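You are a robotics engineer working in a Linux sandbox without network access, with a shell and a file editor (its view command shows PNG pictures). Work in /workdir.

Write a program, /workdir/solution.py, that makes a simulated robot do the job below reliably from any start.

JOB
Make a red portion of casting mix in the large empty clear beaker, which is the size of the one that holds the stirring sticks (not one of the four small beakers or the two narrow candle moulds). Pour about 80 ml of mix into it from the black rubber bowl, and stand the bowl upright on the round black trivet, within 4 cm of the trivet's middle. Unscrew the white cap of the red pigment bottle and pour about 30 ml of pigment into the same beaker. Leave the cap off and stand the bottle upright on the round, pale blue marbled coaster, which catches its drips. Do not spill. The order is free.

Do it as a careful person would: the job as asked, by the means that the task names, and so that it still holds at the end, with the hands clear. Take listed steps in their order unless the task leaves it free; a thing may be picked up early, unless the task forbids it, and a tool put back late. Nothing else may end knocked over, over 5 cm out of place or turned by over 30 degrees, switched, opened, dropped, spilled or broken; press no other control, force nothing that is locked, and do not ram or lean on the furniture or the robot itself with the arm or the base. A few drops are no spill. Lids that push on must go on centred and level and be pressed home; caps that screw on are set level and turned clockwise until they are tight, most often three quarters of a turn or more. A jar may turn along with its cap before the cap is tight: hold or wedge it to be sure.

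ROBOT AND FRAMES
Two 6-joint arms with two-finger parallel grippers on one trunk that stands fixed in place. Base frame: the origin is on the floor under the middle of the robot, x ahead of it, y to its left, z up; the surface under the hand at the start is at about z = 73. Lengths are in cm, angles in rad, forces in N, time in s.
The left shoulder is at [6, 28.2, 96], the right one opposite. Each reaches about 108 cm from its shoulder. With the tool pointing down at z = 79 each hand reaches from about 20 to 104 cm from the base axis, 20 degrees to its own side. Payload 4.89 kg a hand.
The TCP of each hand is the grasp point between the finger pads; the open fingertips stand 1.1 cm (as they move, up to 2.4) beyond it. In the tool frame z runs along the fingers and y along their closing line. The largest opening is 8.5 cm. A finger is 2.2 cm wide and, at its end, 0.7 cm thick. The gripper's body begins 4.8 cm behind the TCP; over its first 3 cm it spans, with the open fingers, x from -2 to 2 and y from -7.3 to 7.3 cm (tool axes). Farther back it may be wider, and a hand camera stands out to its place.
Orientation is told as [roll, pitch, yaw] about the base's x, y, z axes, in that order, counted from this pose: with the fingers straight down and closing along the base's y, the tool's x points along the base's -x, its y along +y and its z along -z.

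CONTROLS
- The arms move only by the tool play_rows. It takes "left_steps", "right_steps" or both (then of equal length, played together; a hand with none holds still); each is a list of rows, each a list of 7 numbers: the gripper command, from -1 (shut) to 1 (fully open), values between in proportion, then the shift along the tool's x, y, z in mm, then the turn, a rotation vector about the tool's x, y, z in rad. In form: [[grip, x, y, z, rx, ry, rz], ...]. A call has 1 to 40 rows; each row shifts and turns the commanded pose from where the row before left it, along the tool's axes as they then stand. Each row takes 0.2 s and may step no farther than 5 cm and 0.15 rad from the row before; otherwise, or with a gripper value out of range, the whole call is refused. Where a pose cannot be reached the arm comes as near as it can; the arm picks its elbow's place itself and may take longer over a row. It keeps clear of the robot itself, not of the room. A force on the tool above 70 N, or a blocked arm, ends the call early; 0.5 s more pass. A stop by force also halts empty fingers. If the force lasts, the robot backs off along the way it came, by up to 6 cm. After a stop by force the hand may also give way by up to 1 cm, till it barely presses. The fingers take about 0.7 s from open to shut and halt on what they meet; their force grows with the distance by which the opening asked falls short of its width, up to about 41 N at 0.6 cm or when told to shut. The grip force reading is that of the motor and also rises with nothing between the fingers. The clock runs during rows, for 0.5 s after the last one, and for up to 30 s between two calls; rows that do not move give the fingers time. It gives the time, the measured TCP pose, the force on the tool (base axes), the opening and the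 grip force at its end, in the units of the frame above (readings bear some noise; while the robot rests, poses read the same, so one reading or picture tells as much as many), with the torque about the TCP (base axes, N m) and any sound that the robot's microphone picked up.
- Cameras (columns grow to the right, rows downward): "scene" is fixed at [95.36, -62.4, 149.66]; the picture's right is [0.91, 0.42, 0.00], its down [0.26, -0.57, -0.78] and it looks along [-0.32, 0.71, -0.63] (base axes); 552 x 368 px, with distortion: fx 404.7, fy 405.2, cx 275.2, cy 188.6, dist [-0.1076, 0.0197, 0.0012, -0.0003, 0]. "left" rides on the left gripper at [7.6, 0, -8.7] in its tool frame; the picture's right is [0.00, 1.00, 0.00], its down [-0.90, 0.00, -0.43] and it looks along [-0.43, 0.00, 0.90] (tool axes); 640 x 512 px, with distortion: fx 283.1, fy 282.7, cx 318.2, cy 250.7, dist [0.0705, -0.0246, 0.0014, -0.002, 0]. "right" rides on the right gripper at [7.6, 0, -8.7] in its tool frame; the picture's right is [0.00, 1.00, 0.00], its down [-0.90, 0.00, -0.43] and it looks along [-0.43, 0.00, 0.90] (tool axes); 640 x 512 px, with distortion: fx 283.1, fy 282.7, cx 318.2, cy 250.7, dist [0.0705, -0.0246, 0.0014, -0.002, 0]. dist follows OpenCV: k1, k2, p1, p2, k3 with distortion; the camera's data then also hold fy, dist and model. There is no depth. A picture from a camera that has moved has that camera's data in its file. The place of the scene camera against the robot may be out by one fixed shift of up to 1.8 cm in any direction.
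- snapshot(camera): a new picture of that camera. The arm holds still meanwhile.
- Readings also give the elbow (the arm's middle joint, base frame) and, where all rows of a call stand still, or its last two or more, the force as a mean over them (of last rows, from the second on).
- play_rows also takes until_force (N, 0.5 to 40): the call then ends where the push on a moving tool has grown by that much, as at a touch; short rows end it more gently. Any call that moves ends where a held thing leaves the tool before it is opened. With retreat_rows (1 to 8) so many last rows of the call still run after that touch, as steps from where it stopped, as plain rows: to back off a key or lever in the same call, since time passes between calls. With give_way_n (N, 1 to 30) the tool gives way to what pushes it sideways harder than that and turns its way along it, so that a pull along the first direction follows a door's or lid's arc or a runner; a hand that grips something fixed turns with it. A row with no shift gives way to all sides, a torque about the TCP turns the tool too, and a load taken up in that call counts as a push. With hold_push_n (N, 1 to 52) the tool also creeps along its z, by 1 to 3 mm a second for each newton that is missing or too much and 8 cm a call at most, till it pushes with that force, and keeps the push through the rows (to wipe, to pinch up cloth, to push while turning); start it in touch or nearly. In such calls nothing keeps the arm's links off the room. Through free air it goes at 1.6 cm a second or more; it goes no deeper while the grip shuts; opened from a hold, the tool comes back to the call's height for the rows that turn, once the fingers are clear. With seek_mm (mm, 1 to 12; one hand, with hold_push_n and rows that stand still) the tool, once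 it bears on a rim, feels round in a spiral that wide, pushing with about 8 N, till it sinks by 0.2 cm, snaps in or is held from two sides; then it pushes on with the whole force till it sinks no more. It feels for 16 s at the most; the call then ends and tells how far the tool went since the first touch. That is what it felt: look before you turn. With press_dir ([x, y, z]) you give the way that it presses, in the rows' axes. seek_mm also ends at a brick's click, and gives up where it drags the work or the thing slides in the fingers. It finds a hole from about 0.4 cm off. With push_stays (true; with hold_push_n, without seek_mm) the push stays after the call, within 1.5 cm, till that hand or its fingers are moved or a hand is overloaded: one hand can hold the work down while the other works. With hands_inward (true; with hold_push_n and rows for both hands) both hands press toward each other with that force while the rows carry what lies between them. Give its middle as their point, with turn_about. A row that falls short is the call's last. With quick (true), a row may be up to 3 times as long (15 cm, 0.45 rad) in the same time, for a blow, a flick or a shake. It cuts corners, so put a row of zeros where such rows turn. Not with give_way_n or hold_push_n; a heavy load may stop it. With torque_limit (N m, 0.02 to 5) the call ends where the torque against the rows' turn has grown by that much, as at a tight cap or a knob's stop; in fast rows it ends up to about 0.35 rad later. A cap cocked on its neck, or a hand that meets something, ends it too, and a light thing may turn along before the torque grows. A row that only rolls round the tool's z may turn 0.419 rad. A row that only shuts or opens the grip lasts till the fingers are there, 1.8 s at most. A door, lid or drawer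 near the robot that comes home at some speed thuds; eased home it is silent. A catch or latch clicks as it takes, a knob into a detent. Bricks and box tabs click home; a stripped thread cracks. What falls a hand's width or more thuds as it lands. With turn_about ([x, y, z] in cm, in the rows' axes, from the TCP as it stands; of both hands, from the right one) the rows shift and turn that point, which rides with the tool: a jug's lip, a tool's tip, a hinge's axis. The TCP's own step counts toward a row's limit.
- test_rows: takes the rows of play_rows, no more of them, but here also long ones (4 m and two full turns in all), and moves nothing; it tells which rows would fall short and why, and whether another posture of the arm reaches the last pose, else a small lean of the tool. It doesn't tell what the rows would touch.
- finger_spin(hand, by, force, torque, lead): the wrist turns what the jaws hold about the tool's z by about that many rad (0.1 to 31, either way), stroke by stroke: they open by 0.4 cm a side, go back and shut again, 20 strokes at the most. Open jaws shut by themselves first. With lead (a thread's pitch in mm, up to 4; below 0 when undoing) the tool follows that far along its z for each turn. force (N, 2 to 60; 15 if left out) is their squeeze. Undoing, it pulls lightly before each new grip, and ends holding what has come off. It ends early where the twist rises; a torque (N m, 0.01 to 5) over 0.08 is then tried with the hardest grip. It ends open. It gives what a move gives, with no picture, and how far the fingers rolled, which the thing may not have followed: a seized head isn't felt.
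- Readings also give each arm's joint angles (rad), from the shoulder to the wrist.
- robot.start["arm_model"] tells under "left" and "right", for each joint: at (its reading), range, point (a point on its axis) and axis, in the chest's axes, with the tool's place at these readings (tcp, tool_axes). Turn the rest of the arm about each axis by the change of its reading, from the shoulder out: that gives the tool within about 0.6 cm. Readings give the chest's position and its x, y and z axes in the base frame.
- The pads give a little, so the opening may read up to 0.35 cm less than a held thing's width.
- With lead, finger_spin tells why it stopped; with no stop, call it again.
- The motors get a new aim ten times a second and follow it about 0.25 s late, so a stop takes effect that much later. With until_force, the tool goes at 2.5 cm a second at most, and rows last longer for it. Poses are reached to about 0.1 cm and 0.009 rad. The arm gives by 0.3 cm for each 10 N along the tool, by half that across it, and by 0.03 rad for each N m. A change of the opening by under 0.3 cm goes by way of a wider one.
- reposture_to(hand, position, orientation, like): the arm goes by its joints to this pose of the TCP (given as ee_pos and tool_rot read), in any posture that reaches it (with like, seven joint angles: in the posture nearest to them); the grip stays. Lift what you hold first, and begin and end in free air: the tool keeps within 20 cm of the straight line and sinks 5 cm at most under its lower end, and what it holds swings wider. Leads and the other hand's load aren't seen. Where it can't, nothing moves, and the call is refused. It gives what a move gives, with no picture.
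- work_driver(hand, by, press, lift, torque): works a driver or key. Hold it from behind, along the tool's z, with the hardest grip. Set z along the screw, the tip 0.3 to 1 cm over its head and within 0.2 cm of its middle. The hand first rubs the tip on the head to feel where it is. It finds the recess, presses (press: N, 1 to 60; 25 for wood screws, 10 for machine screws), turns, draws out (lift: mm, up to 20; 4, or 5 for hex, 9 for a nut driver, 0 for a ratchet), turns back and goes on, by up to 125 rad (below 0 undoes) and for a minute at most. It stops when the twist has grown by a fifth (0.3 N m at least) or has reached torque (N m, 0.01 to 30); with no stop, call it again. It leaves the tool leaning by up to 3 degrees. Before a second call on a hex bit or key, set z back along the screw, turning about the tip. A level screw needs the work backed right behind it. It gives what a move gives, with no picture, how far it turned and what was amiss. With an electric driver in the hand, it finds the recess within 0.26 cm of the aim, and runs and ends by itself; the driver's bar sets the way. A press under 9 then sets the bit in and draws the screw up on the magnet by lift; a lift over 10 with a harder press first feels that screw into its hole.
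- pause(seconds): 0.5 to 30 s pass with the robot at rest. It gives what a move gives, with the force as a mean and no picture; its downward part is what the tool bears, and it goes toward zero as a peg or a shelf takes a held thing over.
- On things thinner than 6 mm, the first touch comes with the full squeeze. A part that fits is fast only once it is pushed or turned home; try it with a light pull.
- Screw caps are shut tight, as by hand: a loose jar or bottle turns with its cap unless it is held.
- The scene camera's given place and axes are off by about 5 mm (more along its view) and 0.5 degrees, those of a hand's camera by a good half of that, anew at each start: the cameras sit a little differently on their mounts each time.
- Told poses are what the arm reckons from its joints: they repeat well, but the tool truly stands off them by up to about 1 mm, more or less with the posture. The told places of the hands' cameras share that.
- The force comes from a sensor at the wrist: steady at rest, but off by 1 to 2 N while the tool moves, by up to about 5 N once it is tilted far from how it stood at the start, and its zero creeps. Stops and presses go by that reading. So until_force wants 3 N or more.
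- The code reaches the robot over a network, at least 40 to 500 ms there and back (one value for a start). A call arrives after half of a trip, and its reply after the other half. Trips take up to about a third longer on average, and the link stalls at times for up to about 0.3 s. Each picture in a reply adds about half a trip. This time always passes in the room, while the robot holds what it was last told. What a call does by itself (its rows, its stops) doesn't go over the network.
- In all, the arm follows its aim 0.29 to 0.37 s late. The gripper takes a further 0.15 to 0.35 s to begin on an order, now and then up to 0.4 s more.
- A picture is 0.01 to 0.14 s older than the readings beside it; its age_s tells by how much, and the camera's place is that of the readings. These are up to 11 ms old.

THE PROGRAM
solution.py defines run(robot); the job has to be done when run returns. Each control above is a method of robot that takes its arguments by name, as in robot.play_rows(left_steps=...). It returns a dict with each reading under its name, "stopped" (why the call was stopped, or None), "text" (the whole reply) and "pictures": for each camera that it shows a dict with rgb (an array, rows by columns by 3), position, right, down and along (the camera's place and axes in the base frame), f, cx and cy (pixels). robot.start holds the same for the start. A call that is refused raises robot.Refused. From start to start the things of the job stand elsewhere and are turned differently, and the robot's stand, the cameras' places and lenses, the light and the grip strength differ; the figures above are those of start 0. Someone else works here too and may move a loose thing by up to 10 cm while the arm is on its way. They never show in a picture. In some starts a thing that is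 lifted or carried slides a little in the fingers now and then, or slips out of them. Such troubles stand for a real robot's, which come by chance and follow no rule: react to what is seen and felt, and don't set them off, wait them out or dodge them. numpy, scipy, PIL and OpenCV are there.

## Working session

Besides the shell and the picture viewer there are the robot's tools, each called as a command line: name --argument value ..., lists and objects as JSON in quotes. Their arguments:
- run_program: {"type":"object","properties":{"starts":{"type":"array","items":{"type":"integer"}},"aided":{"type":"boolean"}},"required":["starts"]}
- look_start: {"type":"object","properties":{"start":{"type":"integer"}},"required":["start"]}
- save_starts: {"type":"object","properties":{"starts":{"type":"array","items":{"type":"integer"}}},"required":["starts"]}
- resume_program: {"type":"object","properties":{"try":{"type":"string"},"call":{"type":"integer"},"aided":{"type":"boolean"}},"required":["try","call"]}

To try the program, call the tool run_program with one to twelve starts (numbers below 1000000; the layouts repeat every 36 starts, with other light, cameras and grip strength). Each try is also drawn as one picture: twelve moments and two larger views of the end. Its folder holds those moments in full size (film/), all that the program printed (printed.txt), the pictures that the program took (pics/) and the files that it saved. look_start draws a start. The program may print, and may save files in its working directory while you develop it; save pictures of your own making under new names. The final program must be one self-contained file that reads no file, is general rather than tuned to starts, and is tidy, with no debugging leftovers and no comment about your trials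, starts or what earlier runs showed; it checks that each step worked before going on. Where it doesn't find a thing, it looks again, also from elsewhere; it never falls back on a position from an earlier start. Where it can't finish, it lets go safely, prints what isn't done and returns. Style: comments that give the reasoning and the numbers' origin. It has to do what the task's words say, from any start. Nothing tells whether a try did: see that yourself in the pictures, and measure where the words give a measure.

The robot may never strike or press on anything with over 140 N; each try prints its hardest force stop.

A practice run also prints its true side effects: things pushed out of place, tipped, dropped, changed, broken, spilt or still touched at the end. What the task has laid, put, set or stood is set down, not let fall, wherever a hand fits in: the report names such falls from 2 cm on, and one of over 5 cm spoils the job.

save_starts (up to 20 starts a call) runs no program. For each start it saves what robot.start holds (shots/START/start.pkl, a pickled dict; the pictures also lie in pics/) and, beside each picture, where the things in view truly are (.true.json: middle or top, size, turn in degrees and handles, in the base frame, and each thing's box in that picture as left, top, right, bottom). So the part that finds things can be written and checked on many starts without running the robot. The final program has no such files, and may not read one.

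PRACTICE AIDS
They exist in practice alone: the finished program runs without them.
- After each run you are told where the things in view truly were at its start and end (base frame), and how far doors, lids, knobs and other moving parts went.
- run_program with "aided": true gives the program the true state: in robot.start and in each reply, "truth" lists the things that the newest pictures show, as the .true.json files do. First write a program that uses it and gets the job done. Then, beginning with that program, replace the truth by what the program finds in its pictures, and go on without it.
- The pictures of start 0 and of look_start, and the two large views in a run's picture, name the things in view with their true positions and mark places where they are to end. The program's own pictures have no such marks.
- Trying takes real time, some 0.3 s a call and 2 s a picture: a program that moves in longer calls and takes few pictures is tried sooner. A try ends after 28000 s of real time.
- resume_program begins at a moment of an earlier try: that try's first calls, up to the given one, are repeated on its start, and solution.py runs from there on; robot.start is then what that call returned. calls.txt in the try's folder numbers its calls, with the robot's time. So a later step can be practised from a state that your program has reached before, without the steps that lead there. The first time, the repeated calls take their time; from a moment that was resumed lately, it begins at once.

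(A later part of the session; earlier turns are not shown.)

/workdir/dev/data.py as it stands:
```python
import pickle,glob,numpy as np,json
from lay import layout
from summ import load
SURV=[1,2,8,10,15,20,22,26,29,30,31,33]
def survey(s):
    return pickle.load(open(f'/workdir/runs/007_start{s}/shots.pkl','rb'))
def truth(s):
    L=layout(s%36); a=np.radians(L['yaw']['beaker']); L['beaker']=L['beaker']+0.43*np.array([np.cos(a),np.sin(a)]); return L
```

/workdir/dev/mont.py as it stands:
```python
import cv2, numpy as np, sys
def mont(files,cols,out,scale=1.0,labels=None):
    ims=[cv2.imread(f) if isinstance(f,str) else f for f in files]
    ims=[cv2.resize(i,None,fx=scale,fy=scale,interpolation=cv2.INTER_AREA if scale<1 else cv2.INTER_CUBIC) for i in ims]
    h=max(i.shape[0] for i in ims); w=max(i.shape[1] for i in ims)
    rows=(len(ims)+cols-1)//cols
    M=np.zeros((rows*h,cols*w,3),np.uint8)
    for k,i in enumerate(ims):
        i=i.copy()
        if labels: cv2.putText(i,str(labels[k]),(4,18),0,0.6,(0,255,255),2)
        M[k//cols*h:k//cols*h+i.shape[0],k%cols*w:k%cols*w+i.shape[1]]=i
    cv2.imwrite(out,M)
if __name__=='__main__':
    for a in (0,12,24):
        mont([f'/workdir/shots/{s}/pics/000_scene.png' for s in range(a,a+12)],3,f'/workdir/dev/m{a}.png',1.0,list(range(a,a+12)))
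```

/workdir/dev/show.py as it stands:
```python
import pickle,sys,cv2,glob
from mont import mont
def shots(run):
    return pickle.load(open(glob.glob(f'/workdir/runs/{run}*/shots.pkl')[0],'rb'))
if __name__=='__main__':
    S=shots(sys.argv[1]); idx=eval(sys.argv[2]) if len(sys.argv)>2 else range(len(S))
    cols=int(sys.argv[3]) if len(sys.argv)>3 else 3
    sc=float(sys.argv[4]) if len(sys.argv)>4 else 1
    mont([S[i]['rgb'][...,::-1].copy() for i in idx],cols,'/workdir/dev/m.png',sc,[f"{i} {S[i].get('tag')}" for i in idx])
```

```bash
cd /workdir; cat dev/src/p2b.py
```

```text
# What tells each thing from the rest: circles (look, radius, height) whose shares are multiplied.
CUES = {
    "bowl": [("edge", 6.6, 8.7), ("dark", 6.1, 8.7), ("pale", 2, 4.5), ("dark", 3, 0)],
    "trivet": [("edge", 7.2, 1.1), ("dark", 6.4, 1.3), ("dark", 3, 1.3), ("pale", 9, 0.5)],
    "capped bottle": [("edge", 2.1, 10.2), ("red", 2.8, 6.3), ("pale", 1.2, 10.2)],
    "bottle": [("edge", 3.3, 6.2), ("red", 2.8, 6.3), ("red", 1.0, 9.5)],
    "coaster": [("edge", 4.3, 0.8), ("marbled", 3.2, 1), ("marbled", 1.5, 1), ("pale", 6, 0.5)],
    "beaker": [("edge", 3.72, 9.7), ("edge", 3.05, 0.1), ("pale", 3, 8), ("pale", 3, 8)],
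}
# What else stands on the bench: its cues, about half of the score that they reach, how many to look for,
# and the radius and height to keep off.
CLUTTER = {
    "scale": ([("dark", 4.5, 2.7), ("green", 1, 2.6)], 0.25, 1, 7.0, 3.0),
    "jug": ([("edge", 4.6, 13.9), ("edge", 4.6, 13.9), ("edge", 5.7, 0.1), ("dark", 3.5, 13.5)], 0.02, 1, 6.5, 14.0),
    "pail": ([("edge", 10.1, 0.1), ("edge", 11.4, 16.5), ("edge", 10.8, 10)], 0.008, 1, 13.0, 20.0),
    "sticks": ([("marbled", 2, 5), ("marbled", 2.5, 9), ("marbled", 3.2, 12.5)], 0.17, 3, 6.0, 14.5),
    "bottles": ([("edge", 2.1, 10.2), ("strong", 2.8, 6.3), ("pale", 1.2, 10.2)], 0.2, 3, 3.5, 10.3),
    "small beakers": ([("edge", 2.8, 7.2), ("edge", 2.3, 0.1), ("pale", 2, 5)], 0.05, 4, 3.2, 7.5),
    "moulds": ([("edge", 2.7, 10), ("edge", 2.8, 0.1), ("pale", 2, 5)], 0.07, 2, 3.4, 10.3),
}


def candidates(chart, name, foot, count):
    score = np.prod([np.maximum(chart.cue(look, r, foot + h), 0) for look, r, h in CUES[name]], axis=0)
    return [(value, shift(*place, foot)) for value, place in chart.peaks(score, 0.015, count)]


def settle(views, name, pose):
    """Moves an upright thing onto its outline in the views: (support, pose)."""
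    # Some play in height takes up what error is left in the camera's place; a low view would turn it into distance.
    fitted = fit(views, lambda by: [(shift(*by) @ pose, SHAPES[name])], [0.7, 0.7, 0.1], (0.7, 0.4, 0.25))[0]
    return support(views, fitted, SHAPES[name]), shift(*fitted[:2, 3], pose[2, 3])


def feet(name):
    """The heights at which a thing may stand: the bowl on the scale or the trivet, the bottle on the coaster."""
    return TABLE + np.array({"bowl": (2.9, 1.4, 0), "bottle": (0, 1.0)}.get(name, (0,)))


def search(chart, name):
    """The likeliest place of a thing anywhere on the chart, or None."""
    guesses = sorted((guess for foot in feet(name) for guess in candidates(chart, name, foot, 5)),
                     key=lambda guess: -guess[0])
    rated = [(score, *settle(chart.views, name, pose)) for score, pose in guesses[:5] if score > guesses[0][0] / 3]
    # Over many views a true outline has a support of 0.45 to 0.85, a chance one of about 0.25.
    return best([(score * share ** 3, pose) for score, share, pose in rated if share > 0.35] + [(0, None)])[1]


def track(views, name, last):
    """The place of a thing that stood at last and may have been moved by 10 cm since: (support, pose)."""
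    half = 12 + np.vstack(SHAPES[name])[:, 0].max()
    chart = Chart(views, last[:2, 3] - half, last[:2, 3] + half)
    guesses = [last] + [pose for foot in feet(name) for _, pose in candidates(chart, name, foot, 3)]
    return best(settle(views, name, pose) for pose in guesses)


def find_clutter(chart):
    posts = []
    for cues, least, count, radius, height in CLUTTER.values():
        score = np.prod([np.maximum(chart.cue(look, r, TABLE + h), 0) for look, r, h in cues], axis=0)
        posts += [(*place, radius, TABLE + height) for _, place in chart.peaks(score, least, count)]
    return posts


# The heights of the beaker's printed marks, and the ml that they stand for.
MARKS = ([0.1, 1.75, 3.33, 4.83, 6.27], [0, 50, 100, 150, 200])


def read_level(view, place):
    """The ml in the beaker, seen from the side; None if no level stands out."""
    pose = fit([view], lambda by: [(shift(*by) @ place, SHAPES["beaker"])], [0.15, 0.15, 0.2], (0.5, 0.3, 0.15))[0]
    toward = view.told[:2, 3] - pose[:2, 3]
    heights = np.arange(-0.2, 7, 0.02)[:, None]
    radii = 3.0 + 0.055 * heights
    score = 1
    # The surface shows as two arcs, on the near wall and on the far one; marks and glints match one at the most.
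    for side in (0, np.pi):
        angles = np.arctan2(toward[1], toward[0]) + side + np.linspace(-1, 1, 80)
        wall = np.dstack(np.broadcast_arrays(radii * np.cos(angles), radii * np.sin(angles), heights))
        colours = sample(view.log, view.pixels(moved(pose, wall))) @ np.array([[1, 1, 1], [1, 1, -2], [1, -1, 0]]).T
        step = np.median(ndimage.gaussian_filter(colours, (4, 3, 0), (1, 0, 0)), axis=1)
        score = score * norm(step / (np.median(abs(step), axis=0) + 5e-5))
    peak = score.argmax()
    ratio = score[peak] / score[abs(heights[:, 0] - heights[peak]) > 0.4].max()
    return float(np.interp(heights[peak, 0], *MARKS)), ratio, score[peak]
```

```bash
cd /workdir; cat dev/src/p3.py
```

```text
# ------------------------------------------------------------ the arm's body

# Lengths as robot.start["arm_model"] gives them, for the right arm; the left one is its mirror image.
SHOULDER = np.array([6.0, -42.0, 96.0])
UPPER_ARM, FOREARM, WRIST_ASIDE, WRIST_LINK, WRIST_TO_TCP = 42.5, 39.2, 13.4, 10.0, 24.2
# The joints' ranges, cut to where the arm keeps off the trunk and the wrist off its singular pose.
JOINTS_LOW = np.array([-2.0, -0.9, 0.0, -1.0, 0.3, -3.0])
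JOINTS_HIGH = np.array([2.0, 1.9, 2.75, 4.6, 2.85, 3.0])
BLOCKED = -10.0    # the room of a pose that cannot be reached
AMPLE = 4.0        # more room than this is no better


def solve_arm(hand, pose):
    """The joint angles for a tool pose, and balls (x, y, z, radius) that wrap the arm; None out of reach."""
    mirror = np.array([1, -SIDE[hand], 1])
    tool_x, tool_z, tcp = pose[:3, [0, 2, 3]].T * mirror
    wrist = tcp - WRIST_TO_TCP * tool_z - SHOULDER
    if norm(wrist[:2]) < WRIST_ASIDE + 5:
        return None
    swing = np.arctan2(wrist[1], wrist[0]) - np.arcsin(WRIST_ASIDE / norm(wrist[:2]))
    out, aside = np.array([[np.cos(swing), np.sin(swing), 0], [-np.sin(swing), np.cos(swing), 0]])
    slant = np.arctan2(-tool_z[2], tool_z @ out)
    link = np.sin(slant) * out + np.cos(slant) * Z
    hinge = wrist - WRIST_LINK * link - WRIST_ASIDE * aside
    if norm(hinge) > UPPER_ARM + FOREARM - 0.3:
        return None
    bend = np.arccos(max(-1, (hinge @ hinge - UPPER_ARM ** 2 - FOREARM ** 2) / (2 * UPPER_ARM * FOREARM)))
    lean = np.arctan2(hinge @ out, hinge[2]) - np.arctan2(FOREARM * np.sin(bend), UPPER_ARM + FOREARM * np.cos(bend))
    joints = np.array([swing, lean, bend, lean + bend + np.pi / 2 - slant, np.arccos(tool_z @ aside),
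                       np.arctan2(np.linalg.det([tool_x, link, tool_z]), -link @ tool_x)])
    if (joints < JOINTS_LOW).any() or (joints > JOINTS_HIGH).any():
        return None
    elbow, step = UPPER_ARM * (np.sin(lean) * out + np.cos(lean) * Z), WRIST_ASIDE * aside
    # The links of a UR5e; each wrist housing runs on some 2 cm past its joint.
    links = [(0 * step, step, 6.5, 3), (step, elbow + step, 6, 7), (elbow, hinge, 4.8, 8),
             (hinge, hinge + step, 4.3, 3), (hinge + step - 2 * link, wrist, 4.3, 3),
             (wrist - 2 * tool_z, wrist + 4 * tool_z, 4.3, 2)]
    return joints, np.array([[*(SHOULDER + a + (b - a) * k / (n - 1)) * mirror, radius]
                             for a, b, radius, n in links for k in range(n)])


def hand_balls(pose, width):
    """Balls that wrap the gripper, its camera and the box on its back, as the other hand's camera shows them."""
    y = width / 2
    finger = [(y + 0.4, 0.6, 1.2), (y + 0.5, -1.2, 1.2), (y + 1.3, -3.2, 1.9), (y / 2 + 3.3, -6.3, 2.0), (2.5, -7, 2.3)]
    balls = np.array([(0, side * y, z, radius) for y, z, radius in finger for side in (1, -1)]
                     + [(0, 0, -10.5, 3.9), (0, 0, -14, 3.9), (0, 0, -18, 4.7),
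                        (8.3, 0, -10.1, 2.0), (5.5, 0, -11, 1.7), (-3.8, 0, -10.4, 2.5)])
    return np.c_[moved(pose, balls[:, :3]), balls[:, 3]]


def gap(balls, others):
    return (cdist(balls[:, :3], others[:, :3]) - balls[:, 3:] - others[:, 3]).min()


def gap_to_posts(balls, posts):
    """The least distance from balls to upright cylinders (x, y, radius, top)."""
    posts = np.array(list(posts)).reshape(-1, 4)
    beside, over = cdist(balls[:, :2], posts[:, :2]) - posts[:, 2], balls[:, 2:3] - posts[:, 3]
    distance = np.hypot(np.maximum(beside, 0), np.maximum(over, 0)) + np.minimum(np.maximum(beside, over), 0)
    return (distance - balls[:, 3:]).min(initial=99)


def arm_balls(hand, pose, width):
    arm = solve_arm(hand, pose)
    return np.vstack([hand_balls(pose, width)] + ([arm[1]] if arm else []))


# An idle arm waits high up on its own side.
PARKED = {hand: shift(45, 50 * SIDE[hand], 107) @ pitched(90) for hand in HANDS}
PARKED_BALLS = {hand: arm_balls(hand, PARKED[hand], WIDEST) for hand in HANDS}


# ------------------------------------------------------------- the vessels

@dataclass
class Vessel:
    """How a vessel is held and poured. Its frame has z up its axis from the foot; it pours toward x."""
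    name: str
    rest: str           # what it is stood on in the end
    portion: float      # ml to pour
    grasps: list        # tool poses in its frame, the best liked first
    opening: float      # of the jaws on the way in
    thickness: tuple    # the range of the opening's reading when it is held
    balls: list         # (x, y, z, radius) that wrap it
    lip: tuple
    fall: float         # the lip's height over the beaker's rim that leaves its wall 1 cm clear of the rim
    onset: float        # the tilt in degrees at which it begins to run
    ml_per_degree: float


# The bowl is wider than the jaws, so its rim is pinched, the fingers along its wall, which leans out by
# 14.5 degrees. Leaning the hand along the rim lets it reach a far beaker.
BOWL = Vessel("bowl", "trivet", 80,
              [shift(-6.25, 0, 7.75 + abs(lean) / 100) @ turn(-14.5 * Y) @ turn(side * Z) @ pitched(90 - lean)
               for lean in (0, 20, -20, 35, -35) for side in (90, -90)],
              3.5, (0.2, 1.3), [(0, 0, 4.5, 5.3)] + [(*point, 2.4) for point in rings([(4.6, 7.4)], 10)],
              (6.45, 0, 8.75), 3.2, 44.0, 10.0)
# The bottle is gripped round its body, from above at a slant. The fingers stop short of its axis, since they
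# come forward as they shut. Gripping it askew to the pour lets it reach a far beaker.
BOTTLE = Vessel("bottle", "coaster", 30,
                [turn(skew * Z) @ shift(-0.4, 0, height) @ pitched(pitch)
                 for skew in (0, 30, -30, 50, -50) for pitch, height in ((55, 6.2), (45, 5.6), (35, 5.0))],
                WIDEST, (6.2, 7.2), [(0, 0, 2.4, 3.9), (0, 0, 5, 3.7), (0, 0, 8.6, 2.4)],
                (1.7, 0, 10.0), 4.0, 74.0, 4.3)
# While the cap is turned the holding hand lies flat enough to leave the other hand room over it.
STEADYING = shift(-0.5, 0, 4.8) @ pitched(35)
CAP_GRASP = shift(z=11.0) @ pitched(90)    # the fingertips then end at the cap's lower edge
CAP_OPENING, CAP_THICKNESS = 5.6, (3.8, 4.5)
STROKE = 30     # degrees to either side; farther, and the fingers would meet the holding hand
WAY_IN = shift(-2, 0, 8)    # from here a hand comes in: over a vessel's top, and along the bowl's wall
# The watching hand's camera is 22 cm from the beaker and 12 cm up, and looks 20 degrees down.
WATCHING = shift(-10.5, 0, 11.2) @ pitched(45)


def tilted(vessel, degrees):
    """The vessel's pose in the beaker's frame. As it tips, its lip closes in on a point just short of the axis."""
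    away = max(0.0, 1 - degrees / (vessel.onset - 6))
    return (shift(-1.0 - 4 * away, 0, 9.8 + vessel.fall + 7 * away)
            @ turn(degrees * Y) @ shift(*-np.array(vessel.lip)))


def headings(pose, step=15):
    return [shift(*pose[:3, 3]) @ turn(degrees * Z) for degrees in range(0, 360, step)]


# ---------------------------------------------------------------- planning

class Planner:
    """Chooses the poses and ways that leave the arms the most room."""

    def __init__(self):
        self.places = {}     # the job's things: name -> pose of its foot
        self.clutter = []    # all else that stands about, as cylinders

    def post(self, name):
        radius, height = np.vstack(SHAPES[name]).max(0)
        return (*self.places[name][:2, 3], radius, self.places[name][2, 3] + height)

    def room(self, hand, poses, width, close=(), load=None):
        """The least room (cm) along these poses, and the balls swept. Things in close are neared on purpose."""
        swept, last = [], None
        for pose in poses:
            arm = solve_arm(hand, pose)
            if arm is None or (last is not None and abs(arm[0] - last).max() > 2):
                return BLOCKED, None
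            last, gripper = arm[0], hand_balls(pose, width)
            if gap(gripper, arm[1][:18]) < 2:
                return BLOCKED, None
            swept += [arm[1], gripper]
        body = swept = np.vstack(swept)
        if load is not None:
            swept = np.vstack([body] + [np.c_[moved(pose, load[:, :3]), load[:, 3]] for pose in poses])
        posts = self.clutter + [self.post(name) for name in self.places if name not in close]
        # The trunk's beam runs under both shoulders.
        beam = [(6, y, 12, 81) for y in range(-50, 51, 10)]
        wrists = body[body[:, 3] > 4]
        return min(gap_to_posts(swept, posts + beam), (wrists[:, 2] - wrists[:, 3]).min() - TABLE,
                   gap(swept, PARKED_BALLS[OTHER[hand]]) - 1), swept

    @staticmethod
    def worth(room, hand, pose):
        """Room counts until it is ample; beyond that, an arm near the middle of its ranges is preferred."""
        if room == BLOCKED:
            return room
        joints = solve_arm(hand, pose)[0]
        return min(room, AMPLE) + 0.02 * min(room, 10) - 0.05 * abs(joints[5]) - 0.2 * max(0, 0.8 - joints[2])

    def stand(self, hand, vessel, grasp, place, close=()):
        """The best heading for taking the vessel up at a place, or putting it down there: (worth, pose)."""
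        def rate(pose):
            room, _ = self.room(hand, [pose @ WAY_IN @ grasp, pose @ grasp], vessel.opening, (vessel.name, *close))
            return self.worth(room, hand, pose @ grasp), pose
        return best(map(rate, headings(place, 10)))

    def pair(self, hand, first, second):
        """The best two of (pose, tool pose, room, swept), for this hand and the other: (worth, pose, pose)."""
        def shortlist(hand, options):
            rated = [(self.worth(room, hand, tool), pose, swept) for pose, tool, room, swept in options]
            return [option for option in rated if option[0] > -1]
        top = (BLOCKED, None, None)
        for (a, pose_a, swept_a), (b, pose_b, swept_b) in itertools.product(shortlist(hand, first),
                                                                             shortlist(OTHER[hand], second)):
            worth = 0.9 * min(a, b) + 0.1 * max(a, b)
            if worth > top[0]:
                top = best([top, (min(worth, gap(swept_a, swept_b) - 1), pose_a, pose_b)])
        return top

    def pouring(self, hand, vessel, grasp):
        """The beaker's frames for the hand that pours and the hand that watches: (worth, pose, pose)."""
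        steepest = vessel.onset + vessel.portion / vessel.ml_per_degree + 5
        pours, watches = [], []
        for frame in headings(self.places["beaker"]):
            tools = [frame @ tilted(vessel, degrees) @ grasp for degrees in np.linspace(0, steepest, 4)]
            pours.append((frame, tools[-1], *self.room(hand, tools, vessel.thickness[1], ("beaker", vessel.name),
                                                       load_balls(vessel.balls, grasp))))
            tools = [shift(z=10) @ frame @ WATCHING, frame @ WATCHING]
            watches.append((frame, tools[-1], *self.room(OTHER[hand], tools, WIDEST, (vessel.name,))))
        return self.pair(hand, pours, watches)

    def uncapping(self, hand, place):
        """The bottle's frames for the hand that holds it and the hand that turns the cap: (worth, pose, pose)."""
        options = []
        for frame in headings(place, 10):
            tools = [frame @ WAY_IN @ STEADYING, frame @ STEADYING]
            room, _ = self.room(hand, tools, WIDEST, ("capped bottle",))
            if room < -1:
                continue
            holder = np.vstack([solve_arm(hand, tools[-1])[1], hand_balls(tools[-1], WIDEST)])
            for turned in (frame @ turn(180 * Z), frame):
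                strokes = [turned @ turn(degrees * Z) @ CAP_GRASP for degrees in (-STROKE, STROKE)]
                free, swept = self.room(OTHER[hand], strokes + [shift(z=8) @ strokes[-1]], CAP_OPENING,
                                        ("capped bottle",))
                if free > -1:
                    # The two grippers work closer than their balls allow, so only the arm is checked.
                    apart = gap(holder, swept[swept[:, 3] > 4]) - 1
                    options.append((min(self.worth(min(room, apart), hand, tools[-1]),
                                        self.worth(free, OTHER[hand], strokes[0])), frame, turned))
        return best(options + [(BLOCKED, None, None)])

    def free_spots(self, leave_out):
        """Bare places between the job's things, hence surely on the table; the barest first."""
        corners = np.array([pose[:2, 3] for pose in self.places.values()], np.float32)
        hull = cv2.convexHull(corners)
        posts = np.array(self.clutter + [self.post(name) for name in self.places if name != leave_out])
        spots = np.array([spot for spot in itertools.product(range(30, 95, 3), range(-45, 46, 3))
                          if cv2.pointPolygonTest(hull, spot, True) > 0]).reshape(-1, 2)
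        bare = (cdist(spots, posts[:, :2]) - posts[:, 2]).min(1)
        return [shift(*spots[k], TABLE) for k in np.argsort(-bare) if bare[k] > 5]

    def raised(self, hand, pose, load, floor):
        """The pose lifted until hand and load are over floor, and drawn in where that is out of reach."""
        balls = hand_balls(pose, WIDEST)
        if load is not None:
            balls = np.vstack([balls, np.c_[moved(pose, load[:, :3]), load[:, 3]]])
        pose = shift(z=max(0, floor - (balls[:, 2] - balls[:, 3]).min())) @ pose
        inward = SHOULDER[:2] * [1, -SIDE[hand]] - pose[:2, 3]
        for _ in range(8):
            if solve_arm(hand, pose) is None:
                pose = shift(*inward / norm(inward)) @ pose
        return pose

    def route(self, hand, start, goal, width, load, close, other):
        """A way up, across and down, as (room, legs); other are the balls of the other arm."""
        top = (BLOCKED, None)
        for floor, detour, extra in itertools.product((TABLE + 17, TABLE + 25, TABLE + 35),
                                                      ((0, 0), (-12, 0), (15, 0), (0, 15), (0, -15)), (0, 1)):
            high, over = self.raised(hand, start, load, floor), self.raised(hand, goal, load, floor)
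            legs = [leg(start, high), leg(high, over, detour, extra), leg(over, goal)]
            poses = [way(part) for way, count in zip(legs, (3, 16, 3)) for part in np.linspace(0, 1, count)]
            room, swept = self.room(hand, poses[1:-1], width, close, load)
            if room > top[0]:
                top = best([top, (min(room, gap(swept, other) - 1), legs)])
            if top[0] > 2:
                break
        return top


def best(options):
    return max(options, key=lambda option: option[0])


def load_balls(balls, grasp):
    balls = np.array(balls, float)
    return np.c_[moved(inv(grasp), balls[:, :3]), balls[:, 3]]


def leg(start, goal, detour=(0, 0), long_way=False):
    """The pose along a move, as a function of 0..1. The turn about the vertical is kept apart from the
    rest, so that what is upright at both ends stays so, and so that it can go the other way round."""
    quaternion = Rotation.from_matrix(goal[:3, :3] @ start[:3, :3].T).as_quat()
    swing = (np.degrees(2 * np.arctan2(quaternion[2], quaternion[3])) + 180) % 360 - 180
    rest = turn_of(inv(start) @ turn(-swing * Z) @ goal)
    swing -= long_way * np.copysign(360, swing)

    def at(part):
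        pose = turn(part * swing * Z) @ start @ turn(part * rest)
        pose[:3, 3] = start[:3, 3] + part * (goal[:3, 3] - start[:3, 3]) + 4 * part * (1 - part) * np.r_[detour, 0]
        return pose
    return at
```

```bash
cd /workdir; cat dev/src/p4.py dev/src/dbg.py; cat dev/vt.py
```

```text
# ------------------------------------------------------------------ moving

# Paces as (cm, degrees) a row.
FAST, CARRYING, CAREFUL, FEELING = (4.5, 8.0), (3.0, 6.0), (1.5, 3.0), (0.15, 1.0)


def steps(way, pace):
    """Poses for the rows of a move. It starts and ends at half pace, so that liquid does not slosh."""
    nudges = [inv(way(part)) @ way(part + 0.01) for part in (0, 0.5, 0.99)]
    length = 100 * max(max(norm(nudge[:3, 3]) / pace[0], norm(turn_of(nudge)) / pace[1]) for nudge in nudges)
    if length < 0.01:
        return []
    shares = np.cumsum([0.5] + [1] * int(length) + [0.5])
    return [way(part) for part in shares / shares[-1]]


class Arms:
    """The robot, in poses instead of rows."""

    def __init__(self, robot):
        self.robot, self.reply = robot, robot.start
        self.opening = dict.fromkeys(HANDS, WIDEST)    # what the jaws were last told

    def pose(self, hand):
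        pose = shift(*self.reply[f"{hand}_ee_pos"])
        pose[:3, :3] = Rotation.from_euler("xyz", self.reply[f"{hand}_tool_rot"]).as_matrix()
        return pose @ FINGERS_DOWN

    def width(self, hand):
        return self.reply[f"{hand}_grip_width"]

    def balls(self, hand):
        return arm_balls(hand, self.pose(hand), self.width(hand))

    def play(self, paths, settle=0, start=None, **options):
        """Takes each hand through its poses, then lets it settle for some rows. Returns why it stopped, if it did.

        Rows count from the commanded pose. In free air that is the measured one; else give it as start."""
        count = max(map(len, paths.values())) + settle
        rows = {}
        for hand, path in paths.items():
            poses = [self.pose(hand) if start is None else start, *path]
            poses += poses[-1:] * (count - len(path))
            nudges = [inv(a) @ b for a, b in zip(poses, poses[1:])]
            rows[f"{hand}_steps"] = [np.r_[2 * self.opening[hand] / WIDEST - 1, 10 * nudge[:3, 3],
                                           np.radians(turn_of(nudge))].tolist() for nudge in nudges]
        for first in range(0, count, 40):
            self.reply = self.robot.play_rows(**{key: part[first:first + 40] for key, part in rows.items()}, **options)
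            if self.reply["stopped"]:
                return self.reply["stopped"]
        return None

    def follow(self, paths, settle=2, **options):
        """Like play, for a move that has to get to its end."""
        stopped = self.play(paths, settle, **options)
        if stopped:
            raise Failed(f"a move was stopped: {stopped}")
        for hand, path in paths.items():
            if path:
                miss = inv(path[-1]) @ self.pose(hand)
                if norm(miss[:3, 3]) > 1.2 or norm(turn_of(miss)) > 4:
                    raise Failed(f"the {hand} hand did not get to its pose")

    def move(self, hand, *goals, pace=CAREFUL, **options):
        starts = (self.pose(hand), *goals)
        self.follow({hand: [pose for a, b in zip(starts, goals) for pose in steps(leg(a, b), pace)]}, **options)

    def jaws(self, hand, opening):
        self.opening[hand] = opening
        self.play({hand: []}, settle=1)

    def force(self, hand, seconds=0.5):
        self.reply = self.robot.pause(seconds=seconds)
        return np.array(self.reply[f"{hand}_mean force"])


# ----------------------------------------------------------------- the job

# Stops (x, y, heading) of the left hand for looking the bench over; the right hand mirrors them. Together
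# they show every place within reach in two pictures or more.
SURVEY = [(36, 20, -25), (48, 36, 40), (64, 14, 0), (84, 16, 25), (82, 32, -70)]
SEEN = 0.3     # the support from which a thing counts as seen in one close picture


class Job:
    def __init__(self, robot):
        self.arms, self.planner = Arms(robot), Planner()
        self.places = self.planner.places
        self.cameras = {hand: Camera(np.eye(4)) for hand in HANDS}
        self.held = {}         # hand -> (vessel, the tool's pose in the vessel's frame)
        self.poured = set()

    # -- looking

    def look(self, hand):
        view = View(self.arms.robot.snapshot(camera=hand)["pictures"][hand], self.cameras[hand])
        for part in finger_parts(self.arms.width(hand)):
            view.hide(moved(self.arms.pose(hand), part))
        return view

    def survey(self, height=105):
        """Looks the whole bench over with both hands, and learns on the way how their cameras sit."""
        views = []
        for x, y, heading in SURVEY:
            self.both({hand: shift(x, y * side, height) @ turn(heading * side * Z) @ pitched(90)
                       for hand, side in SIDE.items()})
            views += [self.look(hand) for hand in HANDS]
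        self.both(PARKED)
        for camera in self.cameras.values():
            seen = np.vstack([view.rgb[view.shown > 0][::16] for view in views if view.camera is camera])
            camera.grey = np.percentile(seen, 60, axis=0).astype(np.float32)
        chart = Chart(views, (12, -75), (122, 75), 0.3)
        marks = {name: pose for name in ("trivet", "bowl", "capped bottle", "coaster")
                 for _, pose in candidates(chart, name, feet(name)[0], 1)}

        def things(numbers):
            for camera, six in zip(self.cameras.values(), numbers[:12].reshape(2, 6)):
                camera.mount = shift(*six[:3]) @ turn(six[3:])
            return [(shift(*by) @ marks[name], SHAPES[name]) for name, by in zip(marks, numbers[12:].reshape(-1, 2))]
        # The task gives the mounts' errors as about 0.3 cm and 0.3 degrees.
        fit(views, things, [0.3] * 12 + [1] * 2 * len(marks), (1.5, 1.0, 0.6, 0.3, 0.2))
        for name in ("trivet", "bowl", "capped bottle", "coaster", "beaker"):
            self.places[name] = search(chart, name)
            if self.places[name] is None:
                raise Failed(f"the {name} was not found")
        known = np.array([self.planner.post(name) for name in self.places])
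        self.planner.clutter = [post for post in find_clutter(chart)
                                if (norm(known[:, :2] - post[:2]) > known[:, 2]).all()]
        self.planner.clutter.append((*self.places["bowl"][:2, 3], 8.5, self.places["bowl"][2, 3]))

    def relocate(self, hand, name):
        """Looks where a thing stands now. Returns how far that is from where it stood, or None if it is not seen."""
        share, pose = track([self.look(hand)], name, self.places[name])
        if share < SEEN:
            return None
        distance = norm((pose - self.places[name])[:3, 3])
        self.places[name] = pose
        return distance

    def regauge(self, hand):
        """Looks how the vessel lies in the fingers: it settles as they shut, and it may slide."""
        vessel, grasp = self.held[hand]
        tool = self.arms.pose(hand)
        shape, views = SHAPES[vessel.name], [self.look(hand)]
        pose = fit(views, lambda by: [(tool @ shift(*by[:3]) @ turn(by[3:]) @ inv(grasp), shape)],
                   [0.5, 0.15, 0.5, 3, 5, 3], (1.0, 0.6, 0.3, 0.15))[0]
        if support(views, pose, shape) > SEEN:
            self.held[hand] = vessel, inv(pose) @ tool
        return self.held[hand][1]

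    # -- getting about

    def both(self, goals):
        self.arms.follow({hand: steps(leg(self.arms.pose(hand), goals[hand]), FAST) for hand in HANDS}, settle=1)

    def travel(self, hand, goal, close=()):
        load, pace = None, FAST
        if hand in self.held:
            vessel, grasp = self.held[hand]
            load, pace, close = load_balls(vessel.balls, grasp), CARRYING, (*close, vessel.name)
        room, legs = self.planner.route(hand, self.arms.pose(hand), goal, self.arms.width(hand), load, close,
                                        self.arms.balls(OTHER[hand]))
        if room < -0.5:
            raise Failed(f"the {hand} hand has no free way")
        self.arms.follow({hand: [pose for way in legs for pose in steps(way, pace)]})

    def park(self, hand):
        if norm((self.arms.pose(hand) - PARKED[hand])[:3, 3]) > 2:
            self.travel(hand, PARKED[hand])

    # -- taking and putting

    def choose_grasp(self, vessel, place, pour):
        """The hand and grasp with which the vessel can be taken, poured from and put down at the place."""
        options = []
        for rank, grasp in enumerate(vessel.grasps):
            for hand in HANDS:
                worths = [self.planner.stand(hand, vessel, grasp, at)[0] for at in (self.places[vessel.name], place)]
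                if pour and min(worths) > 0:
                    worths.append(self.planner.pouring(hand, vessel, grasp)[0])
                options.append((min(worths) + 0.05 * np.mean(worths) - 0.05 * rank, hand, grasp))
            if best(options)[0] > 2.5:
                break
        worth, hand, grasp = best(options)
        if worth < 0:
            raise Failed(f"no hand has room to handle the {vessel.name}")
        return hand, grasp

    def pick(self, hand, vessel, grasp):
        self.park(OTHER[hand])
        self.arms.opening[hand] = vessel.opening
        for _ in range(4):
            _, frame = self.planner.stand(hand, vessel, grasp, self.places[vessel.name])
            self.travel(hand, frame @ WAY_IN @ grasp, (vessel.name,))
            distance = self.relocate(hand, vessel.name)
            if distance is None:
                raise Failed(f"the {vessel.name} is not where it stood")
            if distance < 1.5:
                break
        frame[:3, 3] = self.places[vessel.name][:3, 3]
        self.arms.move(hand, frame @ WAY_IN @ grasp, frame @ grasp)
        self.arms.jaws(hand, 0)
        if not vessel.thickness[0] < self.arms.width(hand) < vessel.thickness[1]:
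            raise Failed(f"the jaws missed the {vessel.name}")
        self.held[hand] = vessel, grasp
        self.arms.move(hand, shift(z=4) @ frame @ grasp, pace=(1.0, 3.0))

    def put(self, hand, rest):
        vessel, grasp = self.held[hand]
        for _ in range(4):
            top = shift(*self.places[rest][:2, 3], self.planner.post(rest)[3])
            _, frame = self.planner.stand(hand, vessel, grasp, top)
            self.travel(hand, shift(z=1) @ frame @ WAY_IN @ grasp)
            distance = self.relocate(hand, rest)
            if distance is None or distance < 1.5:
                break
        frame[:2, 3] = self.places[rest][:2, 3]
        grasp = self.regauge(hand)
        self.arms.move(hand, shift(z=1.2) @ frame @ grasp)
        self.lower(hand, 3.0)
        self.arms.jaws(hand, vessel.opening)
        del self.held[hand]
        self.places[vessel.name] = frame
        self.arms.move(hand, frame @ WAY_IN @ grasp)
        self.relocate(hand, vessel.name)

    def lower(self, hand, depth):
        pose = self.arms.pose(hand)
        if not self.arms.play({hand: steps(leg(pose, shift(z=-depth) @ pose), FEELING)}, until_force=4):
            raise Failed("nothing was felt under what was to be put down")

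    # -- pouring

    def pour(self, hand):
        vessel, grasp = self.held[hand]
        watcher = OTHER[hand]
        for _ in range(4):
            worth, frame, seat = self.planner.pouring(hand, vessel, grasp)
            if worth < -0.5:
                raise Failed("there is no room to pour")
            self.park(watcher)
            self.travel(hand, frame @ tilted(vessel, 0) @ grasp, ("beaker",))
            grasp = self.regauge(hand)
            self.travel(watcher, shift(z=10) @ seat @ WATCHING)
            distance = self.relocate(watcher, "beaker")
            if distance is not None and distance < 1.5:
                self.arms.move(watcher, seat @ WATCHING, pace=CARRYING)
                distance = self.relocate(watcher, "beaker")
            if distance is None:
                raise Failed("the beaker is not where it stood")
            if distance < 1.5:
                break
        frame[:3, 3] = self.places["beaker"][:3, 3]

        def tip(first, last, per_row):
            angles = np.linspace(first, last, int(abs(last - first) / per_row) + 2)[1:]
            self.arms.follow({hand: [frame @ tilted(vessel, angle) @ grasp for angle in angles]})
        self.arms.move(hand, frame @ tilted(vessel, 0) @ grasp, settle=0)
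        angle = vessel.onset - 6
        tip(0, angle, 2.5)
        self.look(watcher); self.look(hand)
        n = vessel.portion / vessel.ml_per_degree
        for goal in vessel.onset + n * np.array([0, .3, .6, .8, 1]):
            tip(angle, goal, 0.5)
            angle = goal
            self.arms.force(hand, 2.5)
            self.look(watcher)
        self.look(hand)
        tip(angle, vessel.onset - 6, 2.0)
        self.arms.force(hand, 1.5)
        self.look(watcher)
        tip(vessel.onset - 6, 0, 3.0)
        self.poured.add(vessel.name)
        self.park(watcher)

    def serve(self, vessel):
        hand, grasp = self.choose_grasp(vessel, shift(z=1) @ self.places[vessel.rest], True)
        self.pick(hand, vessel, grasp)
        self.pour(hand)
        self.put(hand, vessel.rest)

    # -- the cap

    def uncap(self):
        name = "capped bottle"
        for _ in range(4):
            worth, frame, turned, holder = best((*self.planner.uncapping(hand, self.places[name]), hand)
                                                for hand in HANDS)
            if worth < 0:
                raise Failed("no room to uncap")
            hand = OTHER[holder]
            self.park(hand)
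            self.arms.opening[holder] = WIDEST
            self.travel(holder, frame @ WAY_IN @ STEADYING, (name,))
            distance = self.relocate(holder, name)
            if distance is None:
                raise Failed("the bottle is not where it stood")
            if distance < 1.5:
                break
        frame[:3, 3] = turned[:3, 3] = self.places[name][:3, 3]
        self.arms.move(holder, frame @ WAY_IN @ STEADYING, frame @ STEADYING)
        self.arms.jaws(holder, 0)
        if not BOTTLE.thickness[0] < self.arms.width(holder) < BOTTLE.thickness[1]:
            raise Failed("the jaws missed the bottle")
        back, forth = (turned @ turn(degrees * Z) @ CAP_GRASP for degrees in (-STROKE, STROKE))
        self.arms.opening[hand] = CAP_OPENING
        self.travel(hand, shift(z=12) @ back)
        self.look(hand)
        self.arms.move(hand, back)
        free = self.arms.force(hand)
        for stroke in range(12):
            self.arms.jaws(hand, 0)
            if not CAP_THICKNESS[0] < self.arms.width(hand) < CAP_THICKNESS[1]:
                raise Failed("the jaws missed the cap")
            pulled = shift(z=0.5) @ forth
            self.arms.follow({hand: steps(leg(back, forth), FAST) + [pulled]}, start=back, settle=0)
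            if self.arms.force(hand)[2] - free[2] > -2:
                break
            self.arms.play({hand: [forth]}, start=pulled)
            self.arms.jaws(hand, CAP_OPENING)
            self.arms.move(hand, back, pace=FAST)
        else:
            raise Failed("the cap did not come off")
        self.arms.move(hand, shift(z=12) @ forth)
        self.places["bottle"] = self.places.pop(name)
        self.look(hand)
        options = []
        for spot in self.planner.free_spots(None)[:30]:
            for pose in headings(spot, 45):
                tool = pose @ shift(z=2.25) @ pitched(90)
                room, swept = self.planner.room(hand, [shift(z=12) @ tool, tool], CAP_OPENING)
                if room > 0:
                    room = min(room, gap(swept, self.arms.balls(holder)) - 2)
                    options.append((self.planner.worth(room, hand, tool) - 0.003 * norm(tool[:2, 3] - frame[:2, 3])
                                    + 0.02 * min(25, norm((tool - self.places["beaker"])[:2, 3])), tool))
        tool = best(options)[1]
        self.travel(hand, shift(z=1.2) @ tool)
        self.lower(hand, 2.5)
        self.arms.jaws(hand, CAP_OPENING)
        self.park(hand)
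        self.planner.clutter.append((*tool[:2, 3], 2.1, TABLE + 1.6))
        self.arms.jaws(holder, WIDEST)
        self.arms.move(holder, frame @ WAY_IN @ STEADYING)
        self.arms.opening[hand] = WIDEST


def run(robot):
    job = Job(robot)
    job.survey()
    job.serve(BOWL)
    job.uncap()
    job.serve(BOTTLE)
    for hand in HANDS:
        job.park(hand)


# ======== development wrapper (not part of the final file)
import pickle, time, traceback, functools
_OUT=open('log.txt','w') if __name__!='solution' else None
def print(*a): _OUT.write(' '.join(map(str,a))+'\n'); _OUT.flush()
_LOG=[]; _JOB=[None]; _TRUTH=[None]
def _f(x):
    if isinstance(x,np.ndarray):
        if x.shape==(4,4): return 'P'+str(x[:3,3].round(2).tolist())+str(turn_of(x).round(1).tolist())
        return str(x.round(2).tolist()) if x.size<13 else 'arr'
    if isinstance(x,(float,np.floating)): return f'{x:.2f}'
    if isinstance(x,(tuple,list)): return '('+' '.join(_f(y) for y in x[:8])+')'
    if isinstance(x,(str,int,bool,type(None),np.bool_)): return str(x)
    return getattr(x,'name','')
def _trace(owner,name,enter=False):
    f=getattr(owner,name) if owner else globals()[name]
    @functools.wraps(f)
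    def g(*a,**k):
        t=lambda: _JOB[0].arms.reply['clock']
        if enter: print(f'{t():.0f} > {name}',_f(a)); return f(*a,**k)
        r=f(*a,**k); print(f'{t():.0f}   {name}',_f(a),'->',_f(r)); return r
    if owner: setattr(owner,name,g)
    else: globals()[name]=g
_init=Job.__init__
def _i(self,robot): _init(self,robot); _JOB[0]=self
Job.__init__=_i
class _Proxy:
    def __init__(s,r): s._r=r; s.start=r.start; s.Refused=r.Refused
    def __getattr__(s,n):
        f=getattr(s._r,n)
        def g(**k):
            r=f(**k); j=_JOB[0]
            if n=='snapshot':
                c=k['camera']; p=dict(r['pictures'][c]); st=[x.name for x in traceback.extract_stack() if x.name not in('g','look','<listcomp>','<module>')]
                p.update(cam=c,tag='/'.join(st[-2:]),TL=j.arms.pose('left'),TR=j.arms.pose('right'),w={h:j.arms.width(h) for h in HANDS},truth=r.get('truth'),clock=j.arms.reply['clock'],
                  places={a:b.copy() for a,b in j.places.items()},held={h:(v[0].name,v[1]) for h,v in j.held.items()},mount={h:(x.mount,x.grey) for h,x in j.cameras.items()})
                _LOG.append(p)
                if r.get('truth'):
                    t=r['truth']; t=t['things'] if isinstance(t,dict) else t
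                    if 'survey' not in p['tag']: print('      pic',len(_LOG)-1,p['tag'],[(x['name'][:6],x.get('centre') or x.get('top'),x.get('tilt')) for x in t if x['name'] in('rubber mixing bowl','large beaker','trivet','blue marbled coaster','red pigment cap')]+[(x['centre'],x.get('tilt')) for x in t if x['name']=='pigment bottle'][:1])
            elif n!='test_rows':
                if r.get('stopped'): print('      STOP',r['stopped'],[_f(np.array(r[h+'_ee_pos'])) for h in HANDS])
                for line in r['text'].split('\n'):
                    if any(w in line for w in('reach','sound','heard','slip','meet')): print('      TEXT',line[:300])
            return r
        return g
for _o,_n in ((Job,'relocate'),(Job,'regauge'),(Job,'choose_grasp'),(None,'track'),(Arms,'force'),(None,'search')): _trace(_o,_n)
for _n in ('survey','pick','put','pour','uncap'): _trace(Job,_n,True)
_run=run
def run(robot):
    try: _run(_Proxy(robot))
    except Exception: print(traceback.format_exc()[-700:])
    pickle.dump(_LOG,open('shots.pkl','wb'))
    print('END',_JOB[0].arms.reply['clock'])
import time,sys
for f in ('p1','p2','p2b','p3'): exec(open(f'/workdir/dev/src/{f}.py').read())
from show import shots
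from mont import mont
from data import *
def mk(p,cams,w=8.5):
    v=View(p,cams[p['cam']]); T=p['TL'] if p['cam']=='left' else p['TR']
    for part in finger_parts(w): v.hide(moved(T,part))
    return v
def views(s):
    cams={h:Camera(np.eye(4)) for h in HANDS}
    V=[mk(p,cams) for p in survey(s)]
    for c in cams.values():
        c.grey=np.percentile(np.vstack([v.rgb[::4,::4][v.shown[::4,::4]>0] for v in V[:10] if v.camera is c]),60,axis=0).astype(np.float32)
    return V,cams
def draw(v,items,crop=None,k=3,pad=15):
    im=np.clip(v.rgb[...,::-1],0,255).astype(np.uint8); im[v.shown==0]//=2
    P=np.vstack([v.pixels(moved(T,c)) for T,sh in items for c,_ in outline(v,T,sh)])
    lo=np.clip(P.min(0)-pad,0,[600,480]).astype(int); hi=np.clip(P.max(0)+pad,lo+20,[640,512]).astype(int)
    if crop is None: lo=np.array([0,0]); hi=np.array([640,512]); k=1
    else: k=crop/max(hi-lo)
    im=cv2.resize(im[lo[1]:hi[1],lo[0]:hi[0]],None,fx=k,fy=k,interpolation=cv2.INTER_CUBIC)
    for u in ((P-lo+.5)*k-.5)[::3]: cv2.circle(im,(int(round(u[0])),int(round(u[1]))),1,(0,255,0),-1)
    return im
def logged(run):
    S=shots(run); V=[]; cams={h:Camera(*S[-1]['mount'][h]) for h in HANDS}
    for p in S:
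        v=mk(p,cams,p['w'][p['cam']]); v.p=p; V.append(v)
    return V,cams
def tru(p,name):
    t=p['truth']; t=t['things'] if isinstance(t,dict) else t
    n={'bowl':'rubber mixing bowl','beaker':'large beaker','trivet':'trivet','coaster':'blue marbled coaster','bottle':'pigment bottle','capped bottle':'pigment bottle'}[name]
    x=[x for x in t if x['name']==n][0]; c=np.array((x.get('centre') or x.get('top'))[:2]); a=np.radians(x['yaw'])
    return c+(0.43*np.array([np.cos(a),np.sin(a)]) if name=='beaker' else 0)
```

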